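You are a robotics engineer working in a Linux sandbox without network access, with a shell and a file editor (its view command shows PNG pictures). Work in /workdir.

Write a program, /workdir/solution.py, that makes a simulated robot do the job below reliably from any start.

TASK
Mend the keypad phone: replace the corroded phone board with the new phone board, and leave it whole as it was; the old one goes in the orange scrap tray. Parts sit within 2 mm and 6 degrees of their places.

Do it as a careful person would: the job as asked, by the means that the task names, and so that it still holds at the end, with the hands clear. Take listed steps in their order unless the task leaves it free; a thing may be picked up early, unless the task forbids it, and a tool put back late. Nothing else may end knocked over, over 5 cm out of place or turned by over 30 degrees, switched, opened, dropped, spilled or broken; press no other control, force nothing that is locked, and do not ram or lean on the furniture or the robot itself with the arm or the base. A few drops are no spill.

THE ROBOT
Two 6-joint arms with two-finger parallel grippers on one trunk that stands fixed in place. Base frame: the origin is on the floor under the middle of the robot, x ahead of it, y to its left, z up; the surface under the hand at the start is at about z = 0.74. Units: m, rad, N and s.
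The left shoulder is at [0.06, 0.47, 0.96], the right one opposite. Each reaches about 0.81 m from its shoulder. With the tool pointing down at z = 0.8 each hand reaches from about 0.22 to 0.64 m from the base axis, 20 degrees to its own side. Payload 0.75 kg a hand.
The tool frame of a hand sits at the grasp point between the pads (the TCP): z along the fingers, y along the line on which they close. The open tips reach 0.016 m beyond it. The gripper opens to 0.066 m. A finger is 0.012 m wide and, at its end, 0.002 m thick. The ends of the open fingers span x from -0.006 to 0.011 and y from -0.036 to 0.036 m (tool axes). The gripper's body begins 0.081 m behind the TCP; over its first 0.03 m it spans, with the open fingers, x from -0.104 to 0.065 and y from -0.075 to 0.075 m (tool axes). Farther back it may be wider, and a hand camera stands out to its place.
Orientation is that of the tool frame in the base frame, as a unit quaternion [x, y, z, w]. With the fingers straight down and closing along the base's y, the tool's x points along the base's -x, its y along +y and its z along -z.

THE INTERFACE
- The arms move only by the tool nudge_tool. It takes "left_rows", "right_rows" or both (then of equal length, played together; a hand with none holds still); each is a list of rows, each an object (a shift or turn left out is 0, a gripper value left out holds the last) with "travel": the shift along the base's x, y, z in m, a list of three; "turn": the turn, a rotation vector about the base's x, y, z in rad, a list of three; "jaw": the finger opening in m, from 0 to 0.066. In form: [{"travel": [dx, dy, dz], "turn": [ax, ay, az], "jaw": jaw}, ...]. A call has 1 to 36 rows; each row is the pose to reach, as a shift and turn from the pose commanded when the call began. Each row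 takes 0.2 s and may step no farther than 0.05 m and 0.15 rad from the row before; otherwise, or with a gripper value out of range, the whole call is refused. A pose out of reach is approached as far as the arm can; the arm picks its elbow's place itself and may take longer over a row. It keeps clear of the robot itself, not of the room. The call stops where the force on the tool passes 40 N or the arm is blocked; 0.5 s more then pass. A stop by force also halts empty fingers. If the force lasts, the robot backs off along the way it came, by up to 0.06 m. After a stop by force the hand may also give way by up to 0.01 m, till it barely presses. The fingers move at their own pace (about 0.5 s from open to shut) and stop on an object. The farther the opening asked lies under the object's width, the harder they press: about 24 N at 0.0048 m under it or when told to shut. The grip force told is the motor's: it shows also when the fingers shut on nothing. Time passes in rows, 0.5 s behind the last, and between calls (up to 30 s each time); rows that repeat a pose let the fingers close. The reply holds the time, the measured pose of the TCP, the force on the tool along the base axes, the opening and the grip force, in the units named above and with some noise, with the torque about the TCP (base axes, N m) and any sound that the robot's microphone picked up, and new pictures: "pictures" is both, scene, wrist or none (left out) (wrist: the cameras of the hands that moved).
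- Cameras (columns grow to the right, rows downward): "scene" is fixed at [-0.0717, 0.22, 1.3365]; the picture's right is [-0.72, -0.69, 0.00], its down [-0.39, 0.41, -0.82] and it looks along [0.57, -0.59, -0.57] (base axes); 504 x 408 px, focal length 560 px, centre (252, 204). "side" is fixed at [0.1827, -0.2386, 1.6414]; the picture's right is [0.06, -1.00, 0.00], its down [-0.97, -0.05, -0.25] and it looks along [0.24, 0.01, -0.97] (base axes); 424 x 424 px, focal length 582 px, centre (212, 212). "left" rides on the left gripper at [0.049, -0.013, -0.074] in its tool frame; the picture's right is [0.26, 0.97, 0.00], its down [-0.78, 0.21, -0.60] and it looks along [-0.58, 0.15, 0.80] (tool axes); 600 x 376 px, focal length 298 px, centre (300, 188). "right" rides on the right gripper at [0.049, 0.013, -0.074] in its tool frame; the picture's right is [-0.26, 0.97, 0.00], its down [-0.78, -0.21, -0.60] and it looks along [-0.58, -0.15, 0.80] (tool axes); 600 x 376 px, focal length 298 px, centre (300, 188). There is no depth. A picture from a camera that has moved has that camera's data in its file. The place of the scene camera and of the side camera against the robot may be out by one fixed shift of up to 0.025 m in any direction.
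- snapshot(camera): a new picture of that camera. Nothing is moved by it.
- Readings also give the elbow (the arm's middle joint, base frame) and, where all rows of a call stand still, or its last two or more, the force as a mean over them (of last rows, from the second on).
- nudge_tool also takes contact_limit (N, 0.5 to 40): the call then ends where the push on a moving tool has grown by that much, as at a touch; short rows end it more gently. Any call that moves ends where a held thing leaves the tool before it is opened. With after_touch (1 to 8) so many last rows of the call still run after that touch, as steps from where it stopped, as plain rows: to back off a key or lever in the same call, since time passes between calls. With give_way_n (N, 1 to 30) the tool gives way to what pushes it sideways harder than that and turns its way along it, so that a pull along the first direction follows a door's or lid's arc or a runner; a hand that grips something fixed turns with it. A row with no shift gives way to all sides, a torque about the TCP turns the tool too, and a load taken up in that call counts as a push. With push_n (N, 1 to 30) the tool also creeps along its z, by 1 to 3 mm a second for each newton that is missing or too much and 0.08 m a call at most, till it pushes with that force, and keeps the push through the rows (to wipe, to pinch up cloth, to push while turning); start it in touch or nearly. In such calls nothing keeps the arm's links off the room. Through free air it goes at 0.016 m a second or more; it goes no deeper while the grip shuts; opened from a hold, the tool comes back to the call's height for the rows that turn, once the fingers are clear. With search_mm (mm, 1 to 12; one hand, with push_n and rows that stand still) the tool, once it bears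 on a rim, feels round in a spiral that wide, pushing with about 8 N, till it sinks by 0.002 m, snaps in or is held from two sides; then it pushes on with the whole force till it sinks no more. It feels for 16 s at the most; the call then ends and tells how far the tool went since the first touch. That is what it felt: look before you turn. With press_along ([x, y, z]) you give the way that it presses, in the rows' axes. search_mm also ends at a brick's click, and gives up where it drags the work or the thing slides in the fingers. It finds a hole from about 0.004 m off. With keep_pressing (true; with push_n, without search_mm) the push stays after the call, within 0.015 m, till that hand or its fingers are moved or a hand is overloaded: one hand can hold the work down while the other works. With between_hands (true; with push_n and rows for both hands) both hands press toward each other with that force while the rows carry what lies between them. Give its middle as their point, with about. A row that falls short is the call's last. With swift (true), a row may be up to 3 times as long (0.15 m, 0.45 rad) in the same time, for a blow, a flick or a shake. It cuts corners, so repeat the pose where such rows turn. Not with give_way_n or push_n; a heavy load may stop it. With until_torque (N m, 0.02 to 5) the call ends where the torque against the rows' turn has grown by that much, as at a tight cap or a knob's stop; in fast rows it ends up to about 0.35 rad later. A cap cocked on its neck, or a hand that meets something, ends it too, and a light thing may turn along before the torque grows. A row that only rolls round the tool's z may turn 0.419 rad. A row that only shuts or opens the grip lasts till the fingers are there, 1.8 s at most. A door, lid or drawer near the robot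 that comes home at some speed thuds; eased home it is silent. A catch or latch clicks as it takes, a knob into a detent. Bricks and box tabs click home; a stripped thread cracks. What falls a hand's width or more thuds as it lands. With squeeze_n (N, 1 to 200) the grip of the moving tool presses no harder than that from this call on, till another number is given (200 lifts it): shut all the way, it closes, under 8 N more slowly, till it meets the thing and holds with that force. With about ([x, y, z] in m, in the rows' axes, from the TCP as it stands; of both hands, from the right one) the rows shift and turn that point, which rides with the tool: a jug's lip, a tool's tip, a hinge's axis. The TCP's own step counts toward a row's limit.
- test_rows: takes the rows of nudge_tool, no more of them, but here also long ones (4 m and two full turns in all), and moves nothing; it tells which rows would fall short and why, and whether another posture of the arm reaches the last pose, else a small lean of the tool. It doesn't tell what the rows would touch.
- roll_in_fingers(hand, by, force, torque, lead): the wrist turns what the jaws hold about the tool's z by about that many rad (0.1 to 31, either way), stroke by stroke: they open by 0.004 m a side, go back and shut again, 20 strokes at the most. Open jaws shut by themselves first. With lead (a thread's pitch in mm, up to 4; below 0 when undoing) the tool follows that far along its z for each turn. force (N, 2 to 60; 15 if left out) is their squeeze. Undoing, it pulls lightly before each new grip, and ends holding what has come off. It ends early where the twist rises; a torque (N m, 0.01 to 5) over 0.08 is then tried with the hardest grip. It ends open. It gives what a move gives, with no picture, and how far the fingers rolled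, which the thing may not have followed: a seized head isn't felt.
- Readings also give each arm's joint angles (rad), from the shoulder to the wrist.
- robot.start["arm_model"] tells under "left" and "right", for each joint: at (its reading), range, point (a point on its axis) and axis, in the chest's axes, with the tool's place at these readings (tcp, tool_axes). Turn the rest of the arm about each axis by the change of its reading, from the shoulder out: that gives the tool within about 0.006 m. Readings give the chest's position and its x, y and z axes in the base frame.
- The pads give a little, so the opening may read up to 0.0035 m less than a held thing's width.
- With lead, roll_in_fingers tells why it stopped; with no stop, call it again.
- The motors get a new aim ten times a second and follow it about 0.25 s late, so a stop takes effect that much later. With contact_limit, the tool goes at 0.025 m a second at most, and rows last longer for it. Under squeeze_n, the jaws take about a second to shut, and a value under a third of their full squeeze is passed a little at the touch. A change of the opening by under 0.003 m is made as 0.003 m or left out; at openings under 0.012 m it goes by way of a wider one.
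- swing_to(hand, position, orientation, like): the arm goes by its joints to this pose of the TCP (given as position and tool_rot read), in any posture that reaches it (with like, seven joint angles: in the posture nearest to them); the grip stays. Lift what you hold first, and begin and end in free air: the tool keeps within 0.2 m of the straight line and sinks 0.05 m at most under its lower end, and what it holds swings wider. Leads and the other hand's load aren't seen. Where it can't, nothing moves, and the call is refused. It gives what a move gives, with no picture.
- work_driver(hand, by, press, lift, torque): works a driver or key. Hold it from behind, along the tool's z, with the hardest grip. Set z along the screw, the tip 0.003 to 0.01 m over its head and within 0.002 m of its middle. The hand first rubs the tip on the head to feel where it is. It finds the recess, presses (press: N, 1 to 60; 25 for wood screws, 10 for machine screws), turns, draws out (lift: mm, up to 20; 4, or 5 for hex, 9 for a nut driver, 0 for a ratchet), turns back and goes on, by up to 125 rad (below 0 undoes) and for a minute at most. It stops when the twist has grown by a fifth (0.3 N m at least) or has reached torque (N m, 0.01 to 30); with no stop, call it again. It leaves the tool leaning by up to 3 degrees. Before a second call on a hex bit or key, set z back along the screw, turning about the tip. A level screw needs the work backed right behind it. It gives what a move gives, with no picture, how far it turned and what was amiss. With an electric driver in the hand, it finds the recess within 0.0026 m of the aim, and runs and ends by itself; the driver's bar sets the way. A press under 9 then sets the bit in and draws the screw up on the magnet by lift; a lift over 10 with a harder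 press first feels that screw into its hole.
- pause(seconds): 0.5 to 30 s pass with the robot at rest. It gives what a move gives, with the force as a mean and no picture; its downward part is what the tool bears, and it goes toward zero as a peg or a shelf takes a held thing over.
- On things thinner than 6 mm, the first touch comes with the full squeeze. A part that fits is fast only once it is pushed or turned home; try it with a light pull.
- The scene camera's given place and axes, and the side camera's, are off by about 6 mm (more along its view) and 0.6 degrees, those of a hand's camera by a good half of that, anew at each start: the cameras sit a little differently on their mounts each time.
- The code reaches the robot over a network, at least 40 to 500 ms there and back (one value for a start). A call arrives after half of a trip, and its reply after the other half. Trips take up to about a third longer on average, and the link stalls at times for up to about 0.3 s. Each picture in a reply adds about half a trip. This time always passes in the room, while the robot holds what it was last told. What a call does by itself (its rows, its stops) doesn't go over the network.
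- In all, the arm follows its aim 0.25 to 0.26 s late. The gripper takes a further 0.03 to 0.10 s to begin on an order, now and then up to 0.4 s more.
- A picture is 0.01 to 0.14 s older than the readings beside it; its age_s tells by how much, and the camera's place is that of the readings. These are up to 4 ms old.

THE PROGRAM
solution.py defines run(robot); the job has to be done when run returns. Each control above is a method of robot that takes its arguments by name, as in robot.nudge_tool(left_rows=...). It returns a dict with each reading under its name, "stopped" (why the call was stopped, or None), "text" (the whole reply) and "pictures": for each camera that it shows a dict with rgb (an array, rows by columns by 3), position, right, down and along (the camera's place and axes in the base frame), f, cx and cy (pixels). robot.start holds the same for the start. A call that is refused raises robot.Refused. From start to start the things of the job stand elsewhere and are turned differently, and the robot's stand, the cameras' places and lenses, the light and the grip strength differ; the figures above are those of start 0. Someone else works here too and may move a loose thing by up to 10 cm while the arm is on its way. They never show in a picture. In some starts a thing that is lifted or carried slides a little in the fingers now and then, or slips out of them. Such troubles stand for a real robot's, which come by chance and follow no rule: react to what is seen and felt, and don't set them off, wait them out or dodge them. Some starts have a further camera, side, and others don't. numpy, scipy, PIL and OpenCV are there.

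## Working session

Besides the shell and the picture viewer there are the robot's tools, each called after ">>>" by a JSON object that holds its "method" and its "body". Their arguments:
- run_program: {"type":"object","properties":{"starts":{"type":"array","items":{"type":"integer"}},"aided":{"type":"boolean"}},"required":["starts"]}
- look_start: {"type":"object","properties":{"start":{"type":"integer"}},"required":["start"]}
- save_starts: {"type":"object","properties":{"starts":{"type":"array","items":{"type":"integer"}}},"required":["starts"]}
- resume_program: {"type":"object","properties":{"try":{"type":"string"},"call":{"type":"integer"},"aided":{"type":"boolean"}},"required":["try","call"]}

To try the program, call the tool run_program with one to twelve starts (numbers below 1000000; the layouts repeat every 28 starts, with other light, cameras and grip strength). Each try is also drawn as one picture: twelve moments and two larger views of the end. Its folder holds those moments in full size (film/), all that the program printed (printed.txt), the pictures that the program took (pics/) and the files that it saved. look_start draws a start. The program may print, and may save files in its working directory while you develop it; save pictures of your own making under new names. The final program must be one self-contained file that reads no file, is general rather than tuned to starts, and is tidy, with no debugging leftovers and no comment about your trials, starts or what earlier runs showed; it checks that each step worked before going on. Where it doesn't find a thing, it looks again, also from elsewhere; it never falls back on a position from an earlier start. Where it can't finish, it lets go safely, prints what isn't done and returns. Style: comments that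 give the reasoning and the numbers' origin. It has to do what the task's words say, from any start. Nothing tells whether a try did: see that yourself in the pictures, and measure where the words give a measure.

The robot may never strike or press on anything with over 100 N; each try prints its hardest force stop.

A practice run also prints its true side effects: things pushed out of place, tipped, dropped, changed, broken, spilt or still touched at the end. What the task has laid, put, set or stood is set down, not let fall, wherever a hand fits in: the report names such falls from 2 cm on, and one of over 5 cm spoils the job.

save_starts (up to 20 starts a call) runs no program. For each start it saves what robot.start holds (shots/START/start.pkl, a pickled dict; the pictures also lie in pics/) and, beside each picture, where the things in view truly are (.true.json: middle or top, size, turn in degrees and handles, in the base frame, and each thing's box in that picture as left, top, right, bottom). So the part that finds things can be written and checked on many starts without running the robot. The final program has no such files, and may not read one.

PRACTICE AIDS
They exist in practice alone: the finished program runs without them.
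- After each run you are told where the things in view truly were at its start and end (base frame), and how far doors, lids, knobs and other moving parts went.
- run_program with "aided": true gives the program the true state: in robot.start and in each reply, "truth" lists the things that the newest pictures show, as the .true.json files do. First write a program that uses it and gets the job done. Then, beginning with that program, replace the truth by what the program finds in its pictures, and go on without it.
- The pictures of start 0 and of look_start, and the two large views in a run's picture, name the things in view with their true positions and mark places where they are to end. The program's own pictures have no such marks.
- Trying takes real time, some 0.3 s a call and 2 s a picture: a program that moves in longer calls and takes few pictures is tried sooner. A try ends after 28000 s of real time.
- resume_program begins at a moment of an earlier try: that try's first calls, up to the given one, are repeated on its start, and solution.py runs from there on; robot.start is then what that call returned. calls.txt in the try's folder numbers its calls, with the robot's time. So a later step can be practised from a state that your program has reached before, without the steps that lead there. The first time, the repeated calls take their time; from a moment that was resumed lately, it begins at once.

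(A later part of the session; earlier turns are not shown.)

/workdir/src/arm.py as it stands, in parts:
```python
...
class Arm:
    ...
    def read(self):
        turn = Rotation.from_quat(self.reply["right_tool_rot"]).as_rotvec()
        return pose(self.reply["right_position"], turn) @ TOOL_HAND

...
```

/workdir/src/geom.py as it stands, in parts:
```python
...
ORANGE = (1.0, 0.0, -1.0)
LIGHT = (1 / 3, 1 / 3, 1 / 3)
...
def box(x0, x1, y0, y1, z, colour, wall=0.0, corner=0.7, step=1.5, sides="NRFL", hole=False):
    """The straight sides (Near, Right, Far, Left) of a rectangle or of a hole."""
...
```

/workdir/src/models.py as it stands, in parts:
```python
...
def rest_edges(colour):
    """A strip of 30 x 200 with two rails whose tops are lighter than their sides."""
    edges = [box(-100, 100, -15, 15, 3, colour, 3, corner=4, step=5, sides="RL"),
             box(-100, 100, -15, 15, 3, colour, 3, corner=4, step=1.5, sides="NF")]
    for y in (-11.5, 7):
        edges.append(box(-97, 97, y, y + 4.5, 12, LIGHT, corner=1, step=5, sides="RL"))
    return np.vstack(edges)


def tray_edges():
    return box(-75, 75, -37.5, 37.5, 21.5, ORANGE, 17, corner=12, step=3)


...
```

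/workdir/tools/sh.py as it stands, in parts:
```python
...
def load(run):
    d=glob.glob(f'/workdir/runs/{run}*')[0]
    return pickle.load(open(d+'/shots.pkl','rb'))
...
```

```bash
cd /workdir && cat dev_base.py dev_x4.py dev_x2.py && cat tools/vis.py tools/sh.py tools/lib.py tools/e20.py && ls runs runs/010_start0 | head -40
```

```text
import pickle
class Rec:
    def __init__(s,robot): s.r=robot;s.start=robot.start;s.Refused=robot.Refused;s.log=[]
    def __getattr__(s,n):
        def f(*a,**k):
            r=getattr(s.r,n)(*a,**k);s.log.append((n,k,r));return r
        return f
OUT=open('out.txt','w')
def say(*a): print(*a,file=OUT,flush=True)
np.set_printoptions(suppress=True,linewidth=200,precision=2)
def s6(T):
    s=six(T);return '%s %s'%((s[:3]*1e3).round(1),(s[3:]/DEG).round(1))
class Dev:
    def __init__(s,robot):
        s.robot=Rec(robot);s.arm=Arm(s.robot);s.hand_cam=HAND_CAM;s.shots=[]
    def look(s,tag=''):
        r=s.robot.snapshot(camera='right');v=View(r['pictures']['right'])
        for side in (1,-1): v.hidden|=v.outline(carry(inv(s.hand_cam),finger_corners(s.arm.width(),side)))
        s.shots.append(dict(tag=tag,pic=r['pictures']['right'],hand=s.arm.hand(),read=s.arm.read(),w=s.arm.width(),hand_cam=s.hand_cam,call=len(s.robot.log),truth=r.get('truth')))
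        return v
    def calib(s):
        v=s.look('calib');v.hidden[:]=0
        f=v.fit(finger_edges(s.arm.width()),inv(HAND_CAM),spread(3,3.5,.25,.25),reaches=(25,16,10,6,3,2,2))
        s.hand_cam=inv(f.pose);say('calib',f.hits,s6(HAND_CAM@f.pose))
    def see(s,edges,guess,tag,reaches=(20,14,10,6,4,3,2,2),doubt=spread(8,8,3,3)):
        v=s.look(tag);C=s.arm.hand()@s.hand_cam
        f=v.fit(edges,inv(C)@guess,doubt,reaches=reaches)
        T=C@f.pose;up=T[:3,2];s.arm.lean=Rotation.from_rotvec(np.cross(up,(0,0,1))).as_matrix()@s.arm.lean
        T=s.arm.hand()@s.hand_cam@f.pose
        say(tag,f.hits,round(f.share,2),s6(T),'hand in thing',s6(inv(T)@s.arm.hand()));s.shots[-1]['T']=f.pose
        return T
    def note(s,tag,T=np.eye(4)):
        r=s.arm.reply
        say(len(s.robot.log),tag,s6(inv(T)@s.arm.hand()),'F',s.arm.force(),'w',r['right_width'],r['right_grasp_force'],r['stopped'],[l for l in r['text'].split('\n') if not l.startswith(('left','right','chest','clock'))])
    def dump(s):
        pickle.dump(s.shots,open('shots.pkl','wb'))
        pickle.dump([(n,k,{a:b for a,b in r.items() if a!='pictures'}) for n,k,r in s.robot.log],open('log.pkl','wb'))
def run(robot):
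    if 'arm_model' not in robot.start: robot.start['arm_model']=pickle.load(open('/workdir/shots/0/start.pkl','rb'))['arm_model']
    d=Dev(robot);a=d.arm
    E=lambda a,b,c:pose((0,0,0),Rotation.from_euler('xyz',[a,b,c],degrees=True).as_rotvec())
    F=E(0,0,180)
    def fine(model,T,tag,doubt=spread(3,1,.2,3)):
        v=d.look(tag);C=a.hand()@d.hand_cam
        f=v.fit(model,inv(C)@T,doubt,reaches=(6,4,3,2,2));N=C@f.pose
        say(tag,f.hits,round(f.share,2),s6(inv(T)@N),'hand in thing',s6(inv(N)@a.hand()@F));d.shots[-1]['T']=f.pose
        return N
    def tour(ps,tag):
        a.jaws(OPEN)
        for p,R in ps:
            a.move(raised(a.hand(),.012));a.move(P@at_mm(*p)@R);d.look(tag)
    try:
        a.move(pose((0.35,-0.33,0.88)));d.calib()
        a.move(pose((0.38,-0.28,0.88))@F)
        a.move(pose((0.46,-0.245,0.83))@F);a.move(pose((0.46,-0.245,0.82))@F)
        a.lean=Rotation.from_rotvec(np.array([-.8,1.3,0])*DEG).as_matrix()
        P=d.see(BOARD,pose((0.4435,-0.2415,0.7405),(0,0,.04)),'phone')
        a.move(P@at_mm(0,0,60)@F);P=d.see(BOARD,P,'phone',reaches=(10,8,6,4,3,2,2))
        x,z,w=-4,36.8,43
        a.move(P@at_mm(x,0,52)@F,jaw=(w+7)*MM);P=d.see(BOARD,P,'phone',reaches=(8,6,4,3,2,2))
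        a.settle(P@at_mm(x,0,45)@F);T=fine(BOARD,P,'board')
        a.move(T@at_mm(x,0,z+1.5)@F,pace=.003);a.settle(T@at_mm(x,0,z)@F,z=.0005,xy=.0008);d.note('down',T);T=fine(BOARD,T,'board')
        a.jaws(0,squeeze_n=15);d.note('grip',T);T=fine(BOARD,T,'board grip')
        H=inv(a.hand())@T
        for k in range(4):
            a.move(raised(a.hand(),.004),pace=.0015);d.note('lift',T);fine(BOARD,a.hand()@H,'board lift',spread(3,3,3,3))
        a.move(raised(a.hand(),.015))
        G=P@at_mm(0,195,0,-.04)@at_mm(x,0,4+z-36)@F
        a.move(shifted(a.hand(),(G[0,3]-a.hand()[0,3],G[1,3]-a.hand()[1,3],0)));d.look('over')
        a.move(raised(G,.03));d.look('over');a.settle(raised(G,.008));d.look('over')
        for k in range(12):
            T=a.forward(a.aim)[0];a.send([a.inverse(raised(T,-.002),a.aim)]*3,touching=True);d.note('lower',G)
            if a.force()[2]>3:break
        d.look('put');a.jaws((w+6)*MM);a.move(raised(a.hand(),.03),pace=.005);d.look('left');a.move(raised(a.hand(),.05));d.look('left')
        a.move(P@at_mm(0,0,80)@F)
        say('TOUR',len(d.robot.log))
        tour([((40,0,65),F),((0,0,50),F),((-10,0,45),F),((30,0,60),E(0,-20,0)@F),((-20,10,55),E(0,0,110)),((10,-15,45),E(-20,0,0)@E(0,0,90)),((-35,0,60),E(0,0,0)),((-15,0,45),E(0,0,0))],'shell')
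        a.move(P@at_mm(-20,0,80));say('END',len(d.robot.log))
    finally: d.dump()
def run(robot):
    if 'arm_model' not in robot.start: robot.start['arm_model']=pickle.load(open('/workdir/shots/0/start.pkl','rb'))['arm_model']
    d=Dev(robot);a=d.arm
    E=lambda a,b,c:pose((0,0,0),Rotation.from_euler('xyz',[a,b,c],degrees=True).as_rotvec())
    ALL=np.vstack([moved(KEYPAD,at_mm(-27)),moved(SCREEN,at_mm(21.8))])
    def fine(model,T,tag):
        v=d.look(tag);C=a.hand()@d.hand_cam
        f=v.fit(model,inv(C)@T,spread(3,1,.2,3),reaches=(6,4,3,2,2));N=C@f.pose
        say(tag,f.hits,round(f.share,2),s6(inv(T)@N),'hand in thing',s6(inv(N)@a.hand()));d.shots[-1]['T']=f.pose
        return N
    def pick(model,T,x,z,w,name,sq=15):
        a.move(T@at_mm(x,0,62));a.move(T@at_mm(x,0,54),jaw=(w+9)*MM);T=fine(model,T,name)
        a.settle(T@at_mm(x,0,50));T=fine(model,T,name)
        a.move(T@at_mm(x,0,z+1),pace=.003);a.settle(T@at_mm(x,0,z),z=.0005,xy=.0008);d.note('down',T);T=fine(model,T,name)
        a.jaws(0,squeeze_n=sq);d.note('grip',T);fine(model,T,name+' grip')
        H=inv(a.hand())@T
        a.move(raised(a.hand(),.006),pace=.0015);d.note('lift',T);fine(model,a.hand()@H,name+' lift')
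        a.move(raised(a.hand(),.008),pace=.003);d.note('lift',T);fine(model,a.hand()@H,name+' lift')
        return H
    def put(G,w):
        a.move(shifted(a.hand(),(G[0,3]-a.hand()[0,3],G[1,3]-a.hand()[1,3],.005)));d.look('over')
        a.move(raised(G,.012));a.settle(raised(G,.008));d.look('over')
        for k in range(12):
            T=a.forward(a.aim)[0];a.send([a.inverse(raised(T,-.002),a.aim)]*3,touching=True)
            if a.force()[2]>3:break
        d.note('lower',G);d.look('put');a.jaws((w+12)*MM);a.move(raised(a.hand(),.02),pace=.005);d.look('left');a.move(raised(a.hand(),.04));d.look('left')
    def tour(ps,tag):
        a.jaws(OPEN)
        for p,R in ps:
            a.move(raised(a.hand(),.012));a.move(P@at_mm(*p)@R);d.look(tag)
    try:
        a.move(pose((0.35,-0.33,0.88)));d.calib()
        a.move(pose((0.42,-0.245,0.82)));a.move(pose((0.42,-0.245,0.82)))
        a.lean=Rotation.from_rotvec(np.array([-.8,1.3,0])*DEG).as_matrix()
        P=d.see(ALL,pose((0.4435,-0.2415,0.7405),(0,0,.04)),'phone',reaches=(8,6,4,3,2,2))
        a.move(P@at_mm(-20,0,60));P=d.see(ALL,P,'phone',reaches=(8,6,4,3,2,2))
        R=P@at_mm(-15-1,-105+3,0,-.04)
        pick(KEYPAD,P@at_mm(-27),-2,42.5,34.5,'keypad');put(R@at_mm(-50,0,15.5),34.5)
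        a.move(P@at_mm(30,0,65));P=d.see(SCREEN,P@at_mm(21.8),'screen',reaches=(8,6,4,3,2,2),doubt=spread(4,2,.3,1))@at_mm(-21.8)
        pick(EAR,P@at_mm(49.7),0.5,41.5,16,'ear',10);put(P@at_mm(-40,-68,2.5),16)
        a.move(P@at_mm(0,0,70))
        pick(SCREEN,P@at_mm(21.8),0,40.5,38,'screen');put(R@at_mm(30,0,13.5),38)
        a.move(P@at_mm(0,0,70))
        say('TOUR',len(d.robot.log))
        tour([((-40,0,70),E(0,0,0)),((0,0,55),E(0,0,0)),((35,0,52),E(0,0,0)),((-10,0,65),E(0,20,0)),((-20,10,58),E(0,0,-70)),((20,25,50),E(25,0,0)@E(0,0,-80)),((0,-20,60),E(0,0,70))],'board')
        a.move(P@at_mm(0,0,70));say('BOARD',len(d.robot.log))
    finally: d.dump()
import sys;sys.path[:0]=['/workdir/src','/workdir/tools']
from geom import *
from common import Kin,save,pickle,json,Rot
np.set_printoptions(suppress=True,linewidth=200,precision=2)
def rect(v,T,z,x0,x1,y0,y1,res=0.2,grid=0,gamma=1.0,hidden=False):
    "ortho picture in thing frame (mm), x up, y left"
    xs=x1-(np.arange(round((x1-x0)/res))+.5)*res;ys=y1-(np.arange(round((y1-y0)/res))+.5)*res
    X=np.stack(list(np.meshgrid(xs,ys,indexing='ij'))+[np.full((len(xs),len(ys)),z)],-1)*MM
    uv=(v.project(carry(T,X))-.5).astype(np.float32)
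    im=cv2.remap(v.rgb,uv[...,0],uv[...,1],cv2.INTER_CUBIC).clip(0,255)
    if gamma!=1: im=255*(im/255)**gamma
    im=im.astype(np.uint8)
    if grid: ticks(im,x0,x1,y0,y1,res,grid)
    return im
def ticks(im,x0,x1,y0,y1,res,grid):
    for x in np.arange(math.ceil(x0/grid)*grid,x1,grid):
        r=int((x1-x)/res);cv2.putText(im,'%g'%x,(0,r+4),0,0.38,(255,255,0),1)
        for y in np.arange(math.ceil(y0/grid)*grid,y1,grid):
            c=int((y1-y)/res);im[max(r-1,0):r+1,max(c-1,0):c+1]=(0,255,255)
    for y in np.arange(math.ceil(y0/grid)*grid,y1,grid):
        cv2.putText(im,'%g'%y,(int((y1-y)/res)-8,10),0,0.38,(255,255,0),1)
def overlay(v,items,s=2,gamma=0.8,crop=None):
    im=cv2.resize((255*(v.rgb/255)**gamma).astype(np.uint8),None,fx=s,fy=s,interpolation=cv2.INTER_CUBIC)
    cs,_=cv2.findContours(cv2.resize(v.hidden,None,fx=s,fy=s,interpolation=0),0,1);cv2.drawContours(im,cs,-1,(0,0,255),1)
    for it in items:
        e,T=it[:2];hid=v.hidden if len(it)<3 or it[2] is None else v.hidden|it[2]
        idx,pl,n,f,c=v.find_edges(e,T,2)
        if len(idx)==0: continue
        px=v.project(carry(T,pl));m=f-np.sum(n*px,1)
        for p,mm,cc in zip(px,m,c):
            cv2.circle(im,(int(p[0]*s),int(p[1]*s)),1,(0,255,0) if abs(mm)<1 and cc>2.7 else (255,0,255),-1)
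    if crop: im=im[crop[1]*s:crop[3]*s,crop[0]*s:crop[2]*s]
    return im
def tile(ims,cols):
    h=max(i.shape[0] for i in ims);w=max(i.shape[1] for i in ims)
    M=np.zeros((((len(ims)+cols-1)//cols)*h,cols*w,3),np.uint8)
    for k,i in enumerate(ims):
        r,c=divmod(k,cols);M[r*h:r*h+i.shape[0],c*w:c*w+i.shape[1]]=i
    return M
def show6(T):
    s=six(T);return '%s %s'%((s[:3]*1e3).round(2),(s[3:]/DEG).round(2))
def refine(make,par,free,views,poses,iters=6,reach=2.5,sig=2.0,verbose=True,pdoubt=None):
    """bundle adjust: make(par)->edges; poses cam_thing list (modified)."""
    par=dict(par);p0=dict(par)
    for it in range(iters):
        makes=make if isinstance(make,list) else [make]*len(views);ED={}
        for mk in set(makes):
            E=mk(par);D=[]
            for k in free:
                q=dict(par);q[k]+=1e-3;E2=mk(q)
                if E2.shape!=E.shape: q[k]-=2e-3;E2=2*E-mk(q)
                D.append((E2-E)/1e-3)
            ED[mk]=E,D
        n=len(free);H=np.eye(n)/sig**2;g=np.array([p0[k]-par[k] for k in free])/sig**2;st=[];allm=[]
        for v,T,mk in zip(views,poses,makes):
            E,D=ED[mk]
            idx,pl,nr,f,c=v.find_edges(E,T,reach)
            ic=carry(T,pl);m=f-np.sum(nr*v.project(ic),1)
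            push=(v.f/ic[:,2:]*np.c_[nr,-np.sum(nr*ic[:,:2],1)/ic[:,2]])@T[:3,:3]
            Jp=np.c_[push,np.cross(pl,push)]
            low=pl[:,2]<E[idx,2]-1e-9
            Jm=np.stack([np.sum(push*d[idx,:3],1)-push[:,2]*low*d[idx,6] for d in D],1) if n else np.zeros((len(idx),0))
            w=((c-1.5)/4).clip(0,1)/(1+(m/(1.5 if it<iters/2 else 0.7))**2)**2
            A=np.linalg.inv(Jp.T@(w[:,None]*Jp)+np.diag(1/(spread(20,20,10,10) if pdoubt is None else pdoubt)**2));B=Jp.T@(w[:,None]*Jm);b=Jp.T@(w*m)
            H+=Jm.T@(w[:,None]*Jm)-B.T@A@B;g+=Jm.T@(w*m)-B.T@A@b;st.append((A,B,b));allm.append(m[(c>3)&(abs(m)<1.5)])
        d=np.linalg.solve(H,g)
        for k,x in zip(free,d):par[k]+=x
        for i,(A,B,b) in enumerate(st):
            s=A@(b-B@d);poses[i]=poses[i]@pose(s[:3],s[3:])
    if verbose:
        sd=np.sqrt(np.diag(np.linalg.inv(H)))
        print('rms px',np.sqrt(np.mean(np.concatenate(allm)**2)).round(3),' '.join('%s=%.2f(%.2f)'%(k,par[k],s) for k,s in zip(free,sd)))
    return par
from vis import *
import glob
def load(run):
    d=glob.glob(f'/workdir/runs/{run}*')[0]
    return pickle.load(open(d+'/shots.pkl','rb'))
if __name__=='__main__':
    S=load(sys.argv[1])
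    if len(sys.argv)==2: print([(i,s['tag'],s['call']) for i,s in enumerate(S)])
    else:
        ims=[]
        for i in sys.argv[4:]:
            im=S[int(i)]['pic']['rgb'];sc=float(sys.argv[3]);im=cv2.resize((255*(im/255)**.8).astype(np.uint8),None,fx=sc,fy=sc,interpolation=cv2.INTER_CUBIC if sc>1 else cv2.INTER_AREA)
            cv2.putText(im,'%s %s'%(i,S[int(i)]['tag']),(3,14),0,.5,(255,255,0));ims.append(im)
        save('/workdir/view/a.png',tile(ims,int(sys.argv[2])))
from sh import *
exec(open('/workdir/src/geom.py').read()+open('/workdir/src/arm.py').read()+open('/workdir/src/models.py').read()+open('/workdir/src/bench.py').read())
from e10 import L,vw,hand,HC
from lib import *
def rest(p,colour):
    edges = [box(-p['l'],p['l'], -p['w'], p['w'], p['h'], colour, p['d'], corner=4, step=5, sides="RL"),
             box(-p['l'],p['l'], -p['w'], p['w'], p['h'], colour, p['d'], corner=4, step=1.5, sides="NF")]
    for y0,y1 in ((-p['r1'],-p['r0']),(p['r0'],p['r1'])):
        edges.append(box(-97, 97, y0, y1, p['z'], LIGHT, corner=1, step=5, sides="RL"))
    return np.vstack(edges)
par=dict(l=100,w=15,h=3,d=3,r0=7,r1=11.5,z=12)
mg=lambda p:rest(p,GREEN);my=lambda p:rest(p,DARK)
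lean=pose((0,0,0),np.array([-.8,1.3,0])*DEG)
V=[];T=[];M=[]
for i in range(9,15):
    v=vw(L[i],HC);H=hand(L[i]);H[:3,:3]=lean[:3,:3]@H[:3,:3]
    for mk,y in ((mg,-.425),(my,-.35)):
        g=inv(H@HC)@pose((0.43,y+.003,0.741),(0,0,0.04))
        fs=[v.fit(mk(par),s,spread(3,4,1.5,2)) for s in v.search(mk(par),g,.03,.15,.001)];f=max(fs,key=lambda f:f.hits)
        print(i,[x.hits for x in fs],round(f.share,2),show6(inv(g)@f.pose));V.append(v);T.append(f.pose);M.append(mk)
par=refine(M,par,['l','w','h','d','r0','r1'],V,T,iters=10,reach=2.5,pdoubt=spread(5,3,1,2))
ims=[overlay(V[k],[(M[k](par),T[k]),(M[k+1](par),T[k+1])],1) for k in range(0,12,2)]
def tray(p): return box(-p['l'],p['l'],-p['w'],p['w'],p['z'],ORANGE,p['d'],corner=12,step=3)
par=dict(l=75,w=37.5,z=21.5,d=17);V=[];T=[]
for i in (8,15,16,19):
    v=vw(L[i],HC);H=hand(L[i]);H[:3,:3]=lean[:3,:3]@H[:3,:3]
    g=inv(H@HC)@pose((0.445,-.047,0.741),(0,0,0.04))
    fs=[v.fit(tray(par),s,spread(3,4,1.5,2)) for s in v.search(tray(par),g,.03,.15,.001)];f=max(fs,key=lambda f:f.hits)
    print(i,[x.hits for x in fs],round(f.share,2),show6(inv(g)@f.pose));V.append(v);T.append(f.pose)
par=refine(tray,par,['w','d'],V,T,iters=10,reach=2.5,pdoubt=spread(5,3,1,2))
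ims+=[overlay(V[k],[(tray(par),T[k])],1) for k in (0,1,3)]
save('view/a.png',tile(ims,3))
runs:
003_start0
004_start0
005_start0
005_start3
005_start7
006_start0
007_start0
008_start4
009_start4
010_start0

runs/010_start0:
calls.txt
film
film.png
log.pkl
out.txt
pics
printed.txt
shots.pkl
solution.py
```

View /workdir/view/a.png

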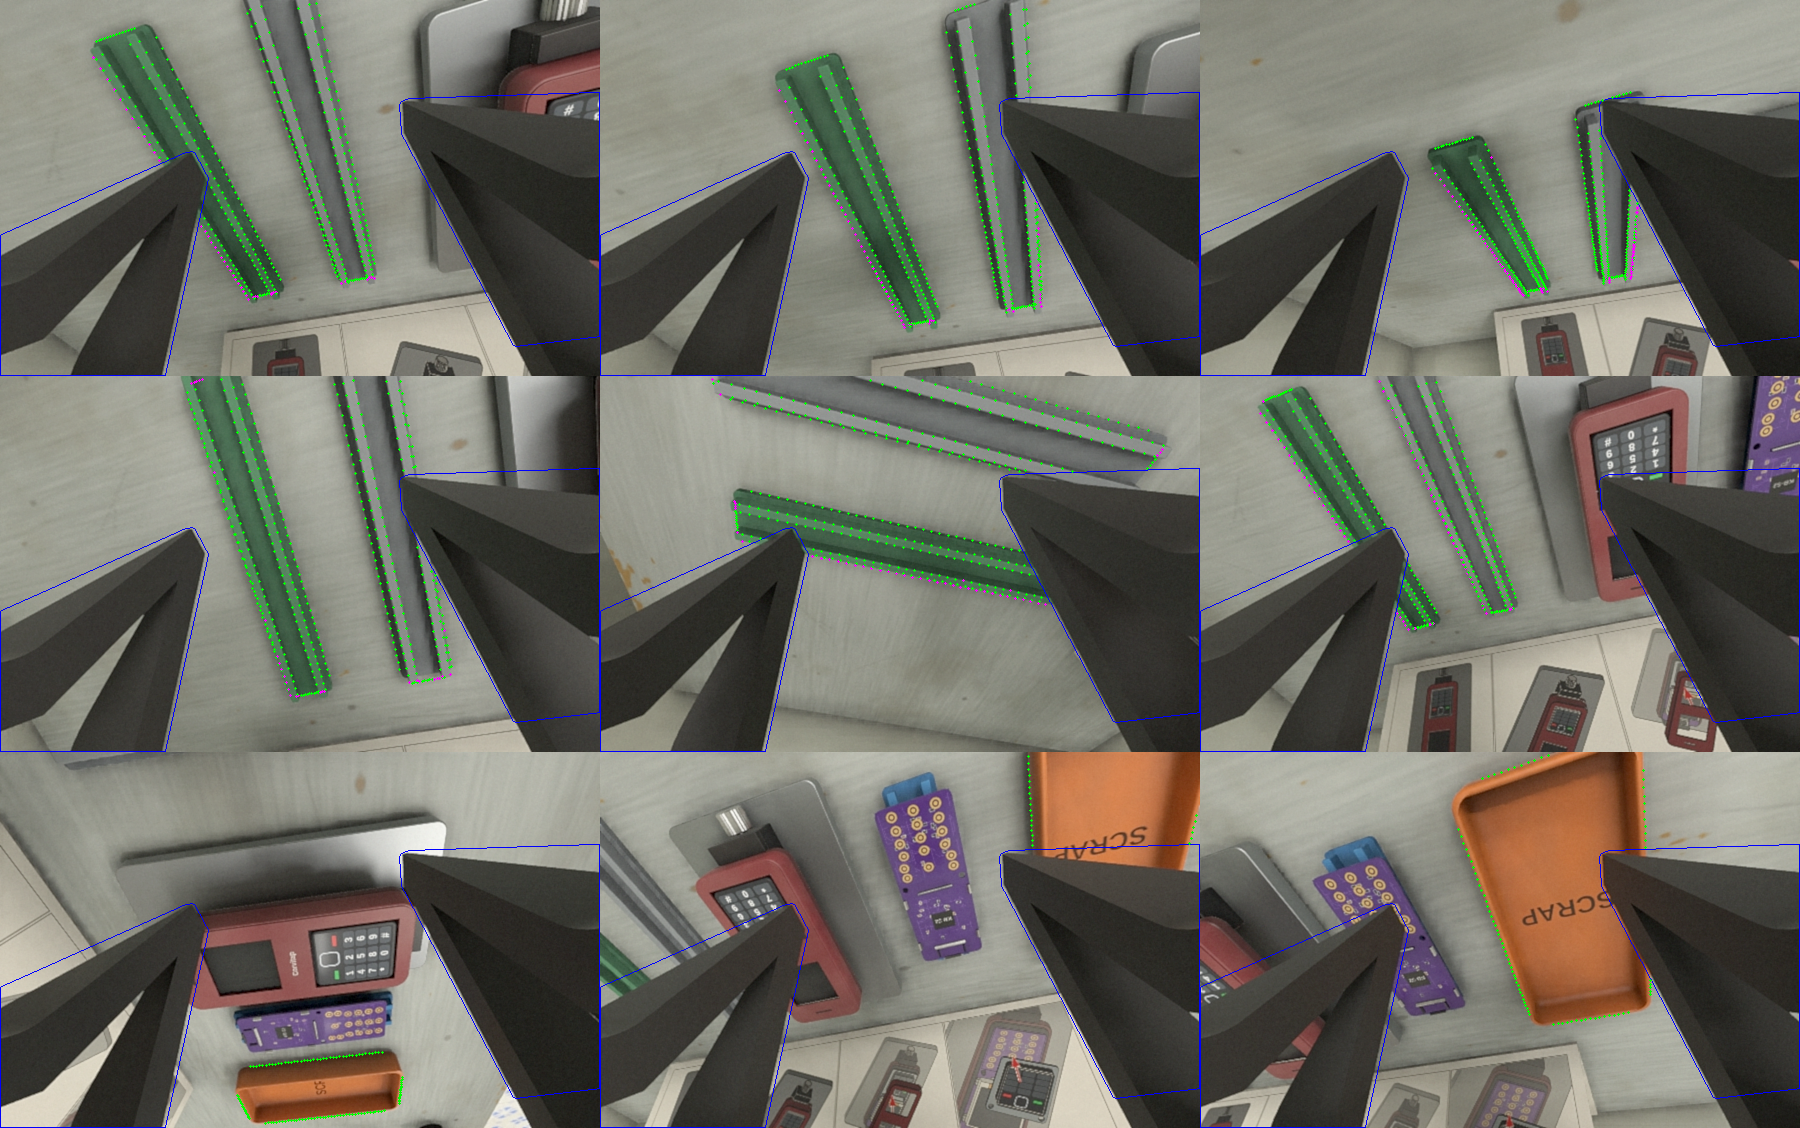

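View /workdir/start0/pics/000_side.png

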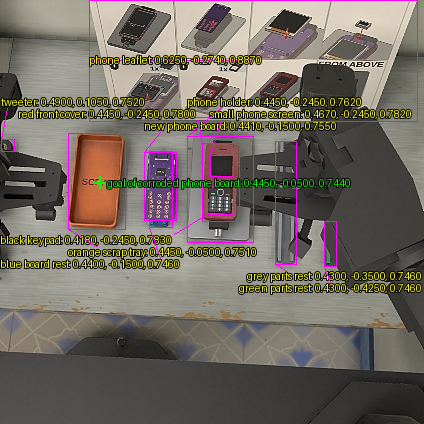

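View /workdir/start0/pics/000_scene.png

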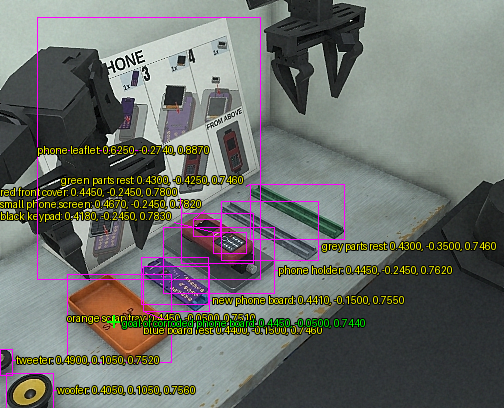

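```bash
cd /workdir && python3 - <<'EOF'
import re
s=open('src/models.py').read()
s=s.replace('''    edges = [box(-100, 100, -15, 15, 3, colour, 3, corner=4, step=5, sides="RL"),
             box(-100, 100, -15, 15, 3, colour, 3, corner=4, step=1.5, sides="NF")]
    for y in (-11.5, 7):
        edges.append(box(-97, 97, y, y + 4.5, 12, LIGHT, corner=1, step=5, sides="RL"))''','''    edges = [box(-98.85, 98.85, -14.62, 14.62, 6.5, colour, 6.5, corner=4, step=step, sides=sides)
             for sides, step in (("RL", 5), ("NF", 1))]
    for y in (-11.84, 7.11):
        edges.append(box(-97, 97, y, y + 4.73, 12, LIGHT, corner=1, step=5, sides="RL"))''')
s=s.replace("21.5, ORANGE, 17, corner=12","21.5, ORANGE, 18.2, corner=12")
open('src/models.py','w').write(s)
EOF
cat tools/common.py; python3 - <<'EOF'
import json,glob
t=json.load(open(glob.glob('/workdir/shots/0/pics/*side.true.json')[0]))
for x in (t if isinstance(t,list) else t.get('things',t)): print(x)
EOF
cat runs/010_start0/out.txt | cut -c1-220; cat runs/006_start0/out.txt | cut -c1-200 | head -50
```

```text
import numpy as np,cv2,pickle,json
from scipy.spatial.transform import Rotation as Rot
def camR(p): return np.array([p['right'],p['down'],p['along']],float)
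def proj(p,X):
    c=(np.asarray(X,float)-p['position'])@camR(p).T
    return np.stack([p['cx']+p['f']*c[...,0]/c[...,2],p['cy']+p['f']*c[...,1]/c[...,2]],-1)
def ortho(p,z,x0,x1,y0,y1,res=0.0002):
    xs=np.arange(x1,x0,-res);ys=np.arange(y1,y0,-res)
    X=np.stack(list(np.meshgrid(xs,ys,indexing='ij'))+[np.full((len(xs),len(ys)),z)],-1)
    uv=proj(p,X).astype(np.float32)
    return cv2.remap(p['rgb'],uv[...,0]-.5,uv[...,1]-.5,cv2.INTER_CUBIC)
def save(n,im): cv2.imwrite(n,im[...,::-1] if im.ndim==3 else im)
class Kin:
    def __init__(s,start,side='right'):
        m=start['arm_model'][side]; s.idx=[0,1,3,4,5,6]
        s.at=np.array(m['at'])[s.idx]; s.pt=np.array(m['point'])[s.idx]+start['chest position']; s.ax=np.array(m['axis'])[s.idx]
        s.ax/=np.linalg.norm(s.ax,axis=1)[:,None]
        s.tcp=np.array(m['tcp'])+start['chest position']; s.R=Rot.from_matrix(np.array(m['tool_axes']).T)
    def fk(s,q):
        R=np.eye(3);t=np.zeros(3);A=[];P=[]
        for i in range(6):
            a=R@s.ax[i];p=R@s.pt[i]+t;A.append(a);P.append(p)
            r=Rot.from_rotvec(a*(q[i]-s.at[i])).as_matrix()
            R=r@R;t=r@(t-p)+p
        x=R@s.tcp+t
        J=np.array([np.r_[np.cross(a,x-p),a] for a,p in zip(A,P)]).T
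        return x,Rot.from_matrix(R)*s.R,J
    def ik(s,x,R,q):
        q=np.array(q,float)
        for _ in range(8):
            x0,R0,J=s.fk(q); q+=np.linalg.solve(J,np.r_[x-x0,(R*R0.inv()).as_rotvec()])
        return q
{'name': 'new phone board', 'centre': [0.441, -0.15, 0.755], 'size': [0.043, 0.11, 0.005], 'yaw': -89.0, 'tilt': 0, 'foot_top_z': [0.752, 0.757], 'box': [144, 152, 176, 220]}
{'name': 'small phone screen', 'centre': [0.467, -0.245, 0.782], 'size': [0.038, 0.042, 0.005], 'yaw': -90.0, 'tilt': 0, 'foot_top_z': [0.779, 0.784], 'box': [210, 155, 233, 176]}
{'name': 'black keypad', 'centre': [0.418, -0.245, 0.783], 'size': [0.043, 0.052, 0.007], 'yaw': -90.0, 'tilt': 0, 'foot_top_z': [0.779, 0.787], 'box': [207, 186, 233, 214]}
{'name': 'red front cover', 'centre': [0.445, -0.245, 0.78], 'size': [0.052, 0.119, 0.012], 'yaw': -90.0, 'tilt': 0, 'foot_top_z': [0.774, 0.787], 'box': [202, 143, 239, 221]}
{'name': 'scrap', 'top': [0.445, -0.05, 0.744], 'size': [0.069, 0.144], 'yaw': -90.0}
{'name': 'woofer', 'centre': [0.315, 0.105, 0.756], 'size': [0.052, 0.052, 0.031], 'yaw': -90.0, 'tilt': 0, 'foot_top_z': [0.74, 0.771]}
{'name': 'woofer', 'centre': [0.405, 0.105, 0.756], 'size': [0.052, 0.052, 0.031], 'yaw': -90.0, 'tilt': 0, 'foot_top_z': [0.74, 0.771]}
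{'name': 'orange scrap tray', 'centre': [0.445, -0.05, 0.751], 'size': [0.075, 0.15, 0.022], 'yaw': -90.0, 'tilt': 0, 'foot_top_z': [0.74, 0.762], 'box': [68, 133, 125, 229]}
{'name': 'tweeter', 'centre': [0.49, 0.105, 0.752], 'size': [0.032, 0.032, 0.023], 'yaw': -90.0, 'tilt': 0, 'foot_top_z': [0.74, 0.763], 'box': [1, 139, 14, 151]}
{'name': 'blue board rest', 'centre': [0.44, -0.15, 0.746], 'size': [0.03, 0.124, 0.012], 'yaw': -89.0, 'tilt': 0, 'foot_top_z': [0.74, 0.752], 'box': [149, 151, 172, 227]}
{'name': 'grey front panel', 'centre': [0.405, 0.197, 0.748], 'size': [0.059, 0.215, 0.016], 'yaw': -90.0, 'tilt': 0, 'foot_top_z': [0.74, 0.756]}
{'name': 'grey parts rest', 'centre': [0.43, -0.35, 0.746], 'size': [0.03, 0.2, 0.012], 'yaw': -90.0, 'tilt': 0, 'foot_top_z': [0.74, 0.752], 'box': [275, 141, 296, 264]}
{'name': 'phone holder', 'centre': [0.445, -0.245, 0.762], 'size': [0.096, 0.168, 0.043], 'yaw': -90.0, 'tilt': 0, 'foot_top_z': [0.74, 0.783], 'box': [187, 136, 253, 242]}
{'name': 'green parts rest', 'centre': [0.43, -0.425, 0.746], 'size': [0.03, 0.2, 0.012], 'yaw': -90.0, 'tilt': 0, 'foot_top_z': [0.74, 0.752], 'box': [324, 221, 336, 266]}
{'name': 'phone leaflet', 'centre': [0.625, -0.274, 0.887], 'size': [0.42, 0.126, 0.293], 'yaw': -88.0, 'tilt': 0, 'foot_top_z': [0.74, 1.033], 'box': [89, 0, 417, 121]}
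{'name': 'brown speaker cabinet', 'centre': [0.405, 0.3, 0.771], 'size': [0.076, 0.232, 0.062], 'yaw': -90.0, 'tilt': 0, 'foot_top_z': [0.74, 0.802]}
calib 96 [-2.3  0.1  7.1] [ 0.1  0.1 -0.2]
phone 172 0.87 [ 444.1 -242.7  741.9] [-0.  -0.   2.5] hand in thing [15.4 -4.5 78.3] [  3.7  -0.5 177.7]
phone 145 0.99 [ 443.6 -242.4  741.4] [ 0.  -0.   2.5] hand in thing [-0.1 -0.1 60. ] [  0.5   1.1 179.8]
phone 137 0.97 [ 443.7 -242.3  741.4] [-0.   0.   2.5] hand in thing [-4.9  0.2 52.4] [  0.2  -0.3 179.8]
board 140 0.97 [-0.1  0.1 -0.4] [-0.  -0.   0.1] hand in thing [-3.7 -0.4 45.4] [-0.  -0.1 -0. ]
18 down [-4.4 -0.  37.1] [   0.3    0.3 -179.8] F [ 0.8  0.8 -1.2] w 0.0503 0.1 None []
board 138 0.96 [-0.4  0.4  0.4] [-0.  0.  0.] hand in thing [-4.  -0.4 36.8] [ 0.2 -0.2  0.2]
20 grip [-4.1 -0.3 36.6] [   0.5    0.1 -179.7] F [1.34 1.18 0.26] w 0.0423 13.8 None []
board grip 118 0.94 [ 0.3 -0.4 -0. ] [-0.   0.   0.2] hand in thing [-4.4  0.1 36.6] [ 0.1 -0.4  0.1]
22 lift [-4.5  0.1 39.7] [ -0.2  -0.3 180. ] F [ 2.74  0.57 -2.31] w 0.0423 13.8 None []
board lift 115 0.93 [ 0.3 -0.1  0.3] [-0.2 -0.2 -0. ] hand in thing [-4.6  0.  36.3] [ 0.3 -0.1  0.1]
24 lift [-5.5 -0.6 42.9] [  0.3   0.2 179.9] F [ 1.58  0.84 -2.1 ] w 0.0423 14.0 None []
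board lift 120 0.96 [ 0.3 -0.2  0.2] [-0.3 -0.3  0. ] hand in thing [-4.5  0.1 36.5] [ 0.3 -0.   0.1]
26 lift [-5.7 -0.9 46.3] [  0.3   0.  179.8] F [ 1.52  0.96 -2.  ] w 0.0423 14.1 None []
board lift 111 0.89 [-0.  -0.2 -0.2] [-0.4 -0.1 -0.1] hand in thing [-4.3  0.1 36.8] [ 0.5 -0.3  0.2]
28 lift [-5.9 -1.1 50. ] [  0.3   0.  179.8] F [ 1.39  1.09 -1.85] w 0.0423 14.0 None []
board lift 115 0.92 [-0.  -0.2 -0.2] [-0.3 -0.1 -0.2] hand in thing [-4.3  0.1 36.8] [ 0.4 -0.3  0.3]
41 lower [-0.9 -0.9  9.2] [-0.5  0.2 -0.1] F [-2.15 -2.34  0.59] w 0.0423 13.8 None []
42 lower [-1.8 -1.7  9.2] [-0.6  0.4 -0.1] F [-1.65 -2.03  0.49] w 0.0423 13.9 None []
43 lower [-2.1 -1.6  7.3] [-0.6  0.4 -0.1] F [-1.97 -2.25  0.8 ] w 0.0423 14.0 None []
44 lower [-2.2 -1.9  5.5] [-0.6  0.4 -0.1] F [-1.88 -2.27  0.72] w 0.0423 14.0 None []
45 lower [-2.2 -1.7  3.8] [-0.6  0.4 -0.1] F [-1.98 -2.01  1.16] w 0.0423 14.2 None []
46 lower [-2.1 -1.6  1.1] [-0.6  0.4 -0.1] F [-1.81 -2.27  1.17] w 0.0423 14.1 None []
47 lower [-2.6 -1.9  0.2] [-0.6  0.4 -0.1] F [-1.71 -1.64  0.57] w 0.0423 13.8 None []
48 lower [-3.  -2.9 -0.3] [-0.8  0.6 -0.1] F [-0.25 -0.44  1.9 ] w 0.0423 13.6 None []
49 lower [-3.2 -2.9 -0.7] [-0.8  0.6 -0.1] F [-3.57 -3.8   5.  ] w 0.0423 13.9 None []
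TOUR 56
END 82
calib 95 [-2.3  0.1  7.3] [ 0.1  0.1 -0.2]
phone 220 1.0 [ 444.3 -239.   740.6] [ 0.  -0.   2.5] hand in thing [-64.4  -3.1 129.8] [-0.9  0.7 -2.3]
phone 179 1.0 [ 444.3 -242.   740.1] [-0.  -0.   2.5] hand in thing [-0.6  1.6 68.6] [ 0.6  0.5 -0.3]
phone 177 1.0 [ 444.1 -242.   740. ] [ 0.  -0.   2.5] hand in thing [-0.4  0.4 54.7] [ 0.  -0.1  0.1]
True
11 hover [-0.  -0.2 52.3] [-0.2 -0.1  0.2] F [-1.6 -1.1  0.1] w 0.066 0.0 None []
True
17 down [ 0.4 -0.4 39.8] [-0.3 -0.1  0.1] F [-1.7  0.2  1.1] w 0.066 0.0 None []
phone 171 1.0 [ 444.3 -241.7  740.2] [ 0.  -0.   2.6] hand in thing [ 0.2 -0.6 39.6] [-0.5 -0.   0.1]
19 grip [ 0.2 -0.3 39.6] [-0.7 -0.1  0.1] F [-0.57 -0.48  2.56] w 0.051 24.0 None []
21 pull [ 0.2 -0.3 39.6] [-0.7 -0.1  0.1] F [-0.44 -0.29  2.26] w 0.051 24.6 None []
22 pull [ 0.1 -0.3 39.7] [-0.7 -0.   0.1] F [ 2.04  1.02 -2.56] w 0.051 23.9 None []
23 pull [-0.9 -1.1 39.7] [-0.8  0.2  0.2] F [ 3.4   1.93 -3.51] w 0.051 24.0 None ['heard: pop']
25 pull [-0.9 -0.9 41.7] [-0.8  0.3  0.1] F [ 3.95  2.3  -2.34] w 0.051 24.3 None []
26 pull [-2.3 -2.6 43.6] [-1.3  1.   0.2] F [ 2.42  0.9  -1.99] w 0.051 23.9 None []
27 pull [-2.3 -3.1 44.6] [-1.3  1.   0.2] F [ 2.9   0.82 -2.69] w 0.051 24.2 None []
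29 pull [-2.5 -3.4 47.8] [-1.3  1.2  0.1] F [ 2.7   1.17 -2.69] w 0.051 23.5 None []
30 pull [-2.6 -3.5 50.7] [-1.3  1.2  0.1] F [ 2.68  1.06 -2.8 ] w 0.051 24.0 None []
31 pull [-2.5 -3.5 53.6] [-1.3  1.2  0.1] F [ 1.87  1.14 -2.28] w 0.051 24.0 None []
33 pull [-2.8 -3.5 56.5] [-1.3  1.2  0.1] F [ 1.86  1.01 -1.86] w 0.051 23.8 None []
34 pull [-2.9 -3.6 59. ] [-1.5  1.4  0.1] F [ 0.81  0.18 -2.18] w 0.051 23.7 None []
35 pull [-3.1 -3.6 61.6] [-1.5  1.4  0.2] F [ 0.13  0.67 -1.92] w 0.051 23.7 None []
37 pull [-3.7 -3.9 64.7] [-1.5  1.5  0.2] F [ 0.17  0.02 -2.12] w 0.051 24.1 None []
38 pull [-3.6 -3.8 68. ] [-1.5  1.5  0.2] F [ 0.09 -0.2  -1.84] w 0.051 23.9 None []
39 up [ 1.1  2.5 88. ] [0.1 0.2 0.1] F [ 0.5   0.36 -1.66] w 0.051 24.4 None []
46 over [ -14.9 -179.7   28.7] [ 0.  -0.2  0.1] F [ 1.3 -0.2 -0.9] w 0.051 24.1 None []
47 lower [ -15.2 -179.7   28.6] [ 0.  -0.2  0.1] F [1.09 0.   0.02] w 0.051 23.9 None []
48 lower [ -14.2 -179.7   28.6] [ 0.  -0.6  0.1] F [0.97 0.09 0.33] w 0.051 24.3 None []
49 lower [ -13.5 -179.6   27.2] [ 0.  -0.8  0.1] F [0.67 0.29 0.92] w 0.051 23.9 None []
50 lower [ -14.  -179.6   25.1] [ 0.  -0.7  0.2] F [-0.23 -0.1   1.07] w 0.051 24.5 None []
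51 lower [ -13.8 -179.8   24.1] [ 0.  -0.8  0.2] F [0.14 0.28 0.89] w 0.051 24.0 None []
52 lower [ -13.8 -179.7   21.9] [ 0.  -0.7  0.2] F [-0.06 -0.03  1.1 ] w 0.051 24.3 None []
53 lower [ -14.  -179.8   20. ] [ 0.  -0.7  0.2] F [0.41 0.04 1.  ] w 0.051 23.7 None []
54 lower [ -14.2 -179.8   18. ] [ 0.  -0.7  0.2] F [ 0.42 -0.25  1.62] w 0.051 23.7 None []
55 lower [ -13.6 -179.7   17.2] [ 0.  -0.8  0.2] F [-0.95 -0.34  5.47] w 0.051 23.9 None []
```

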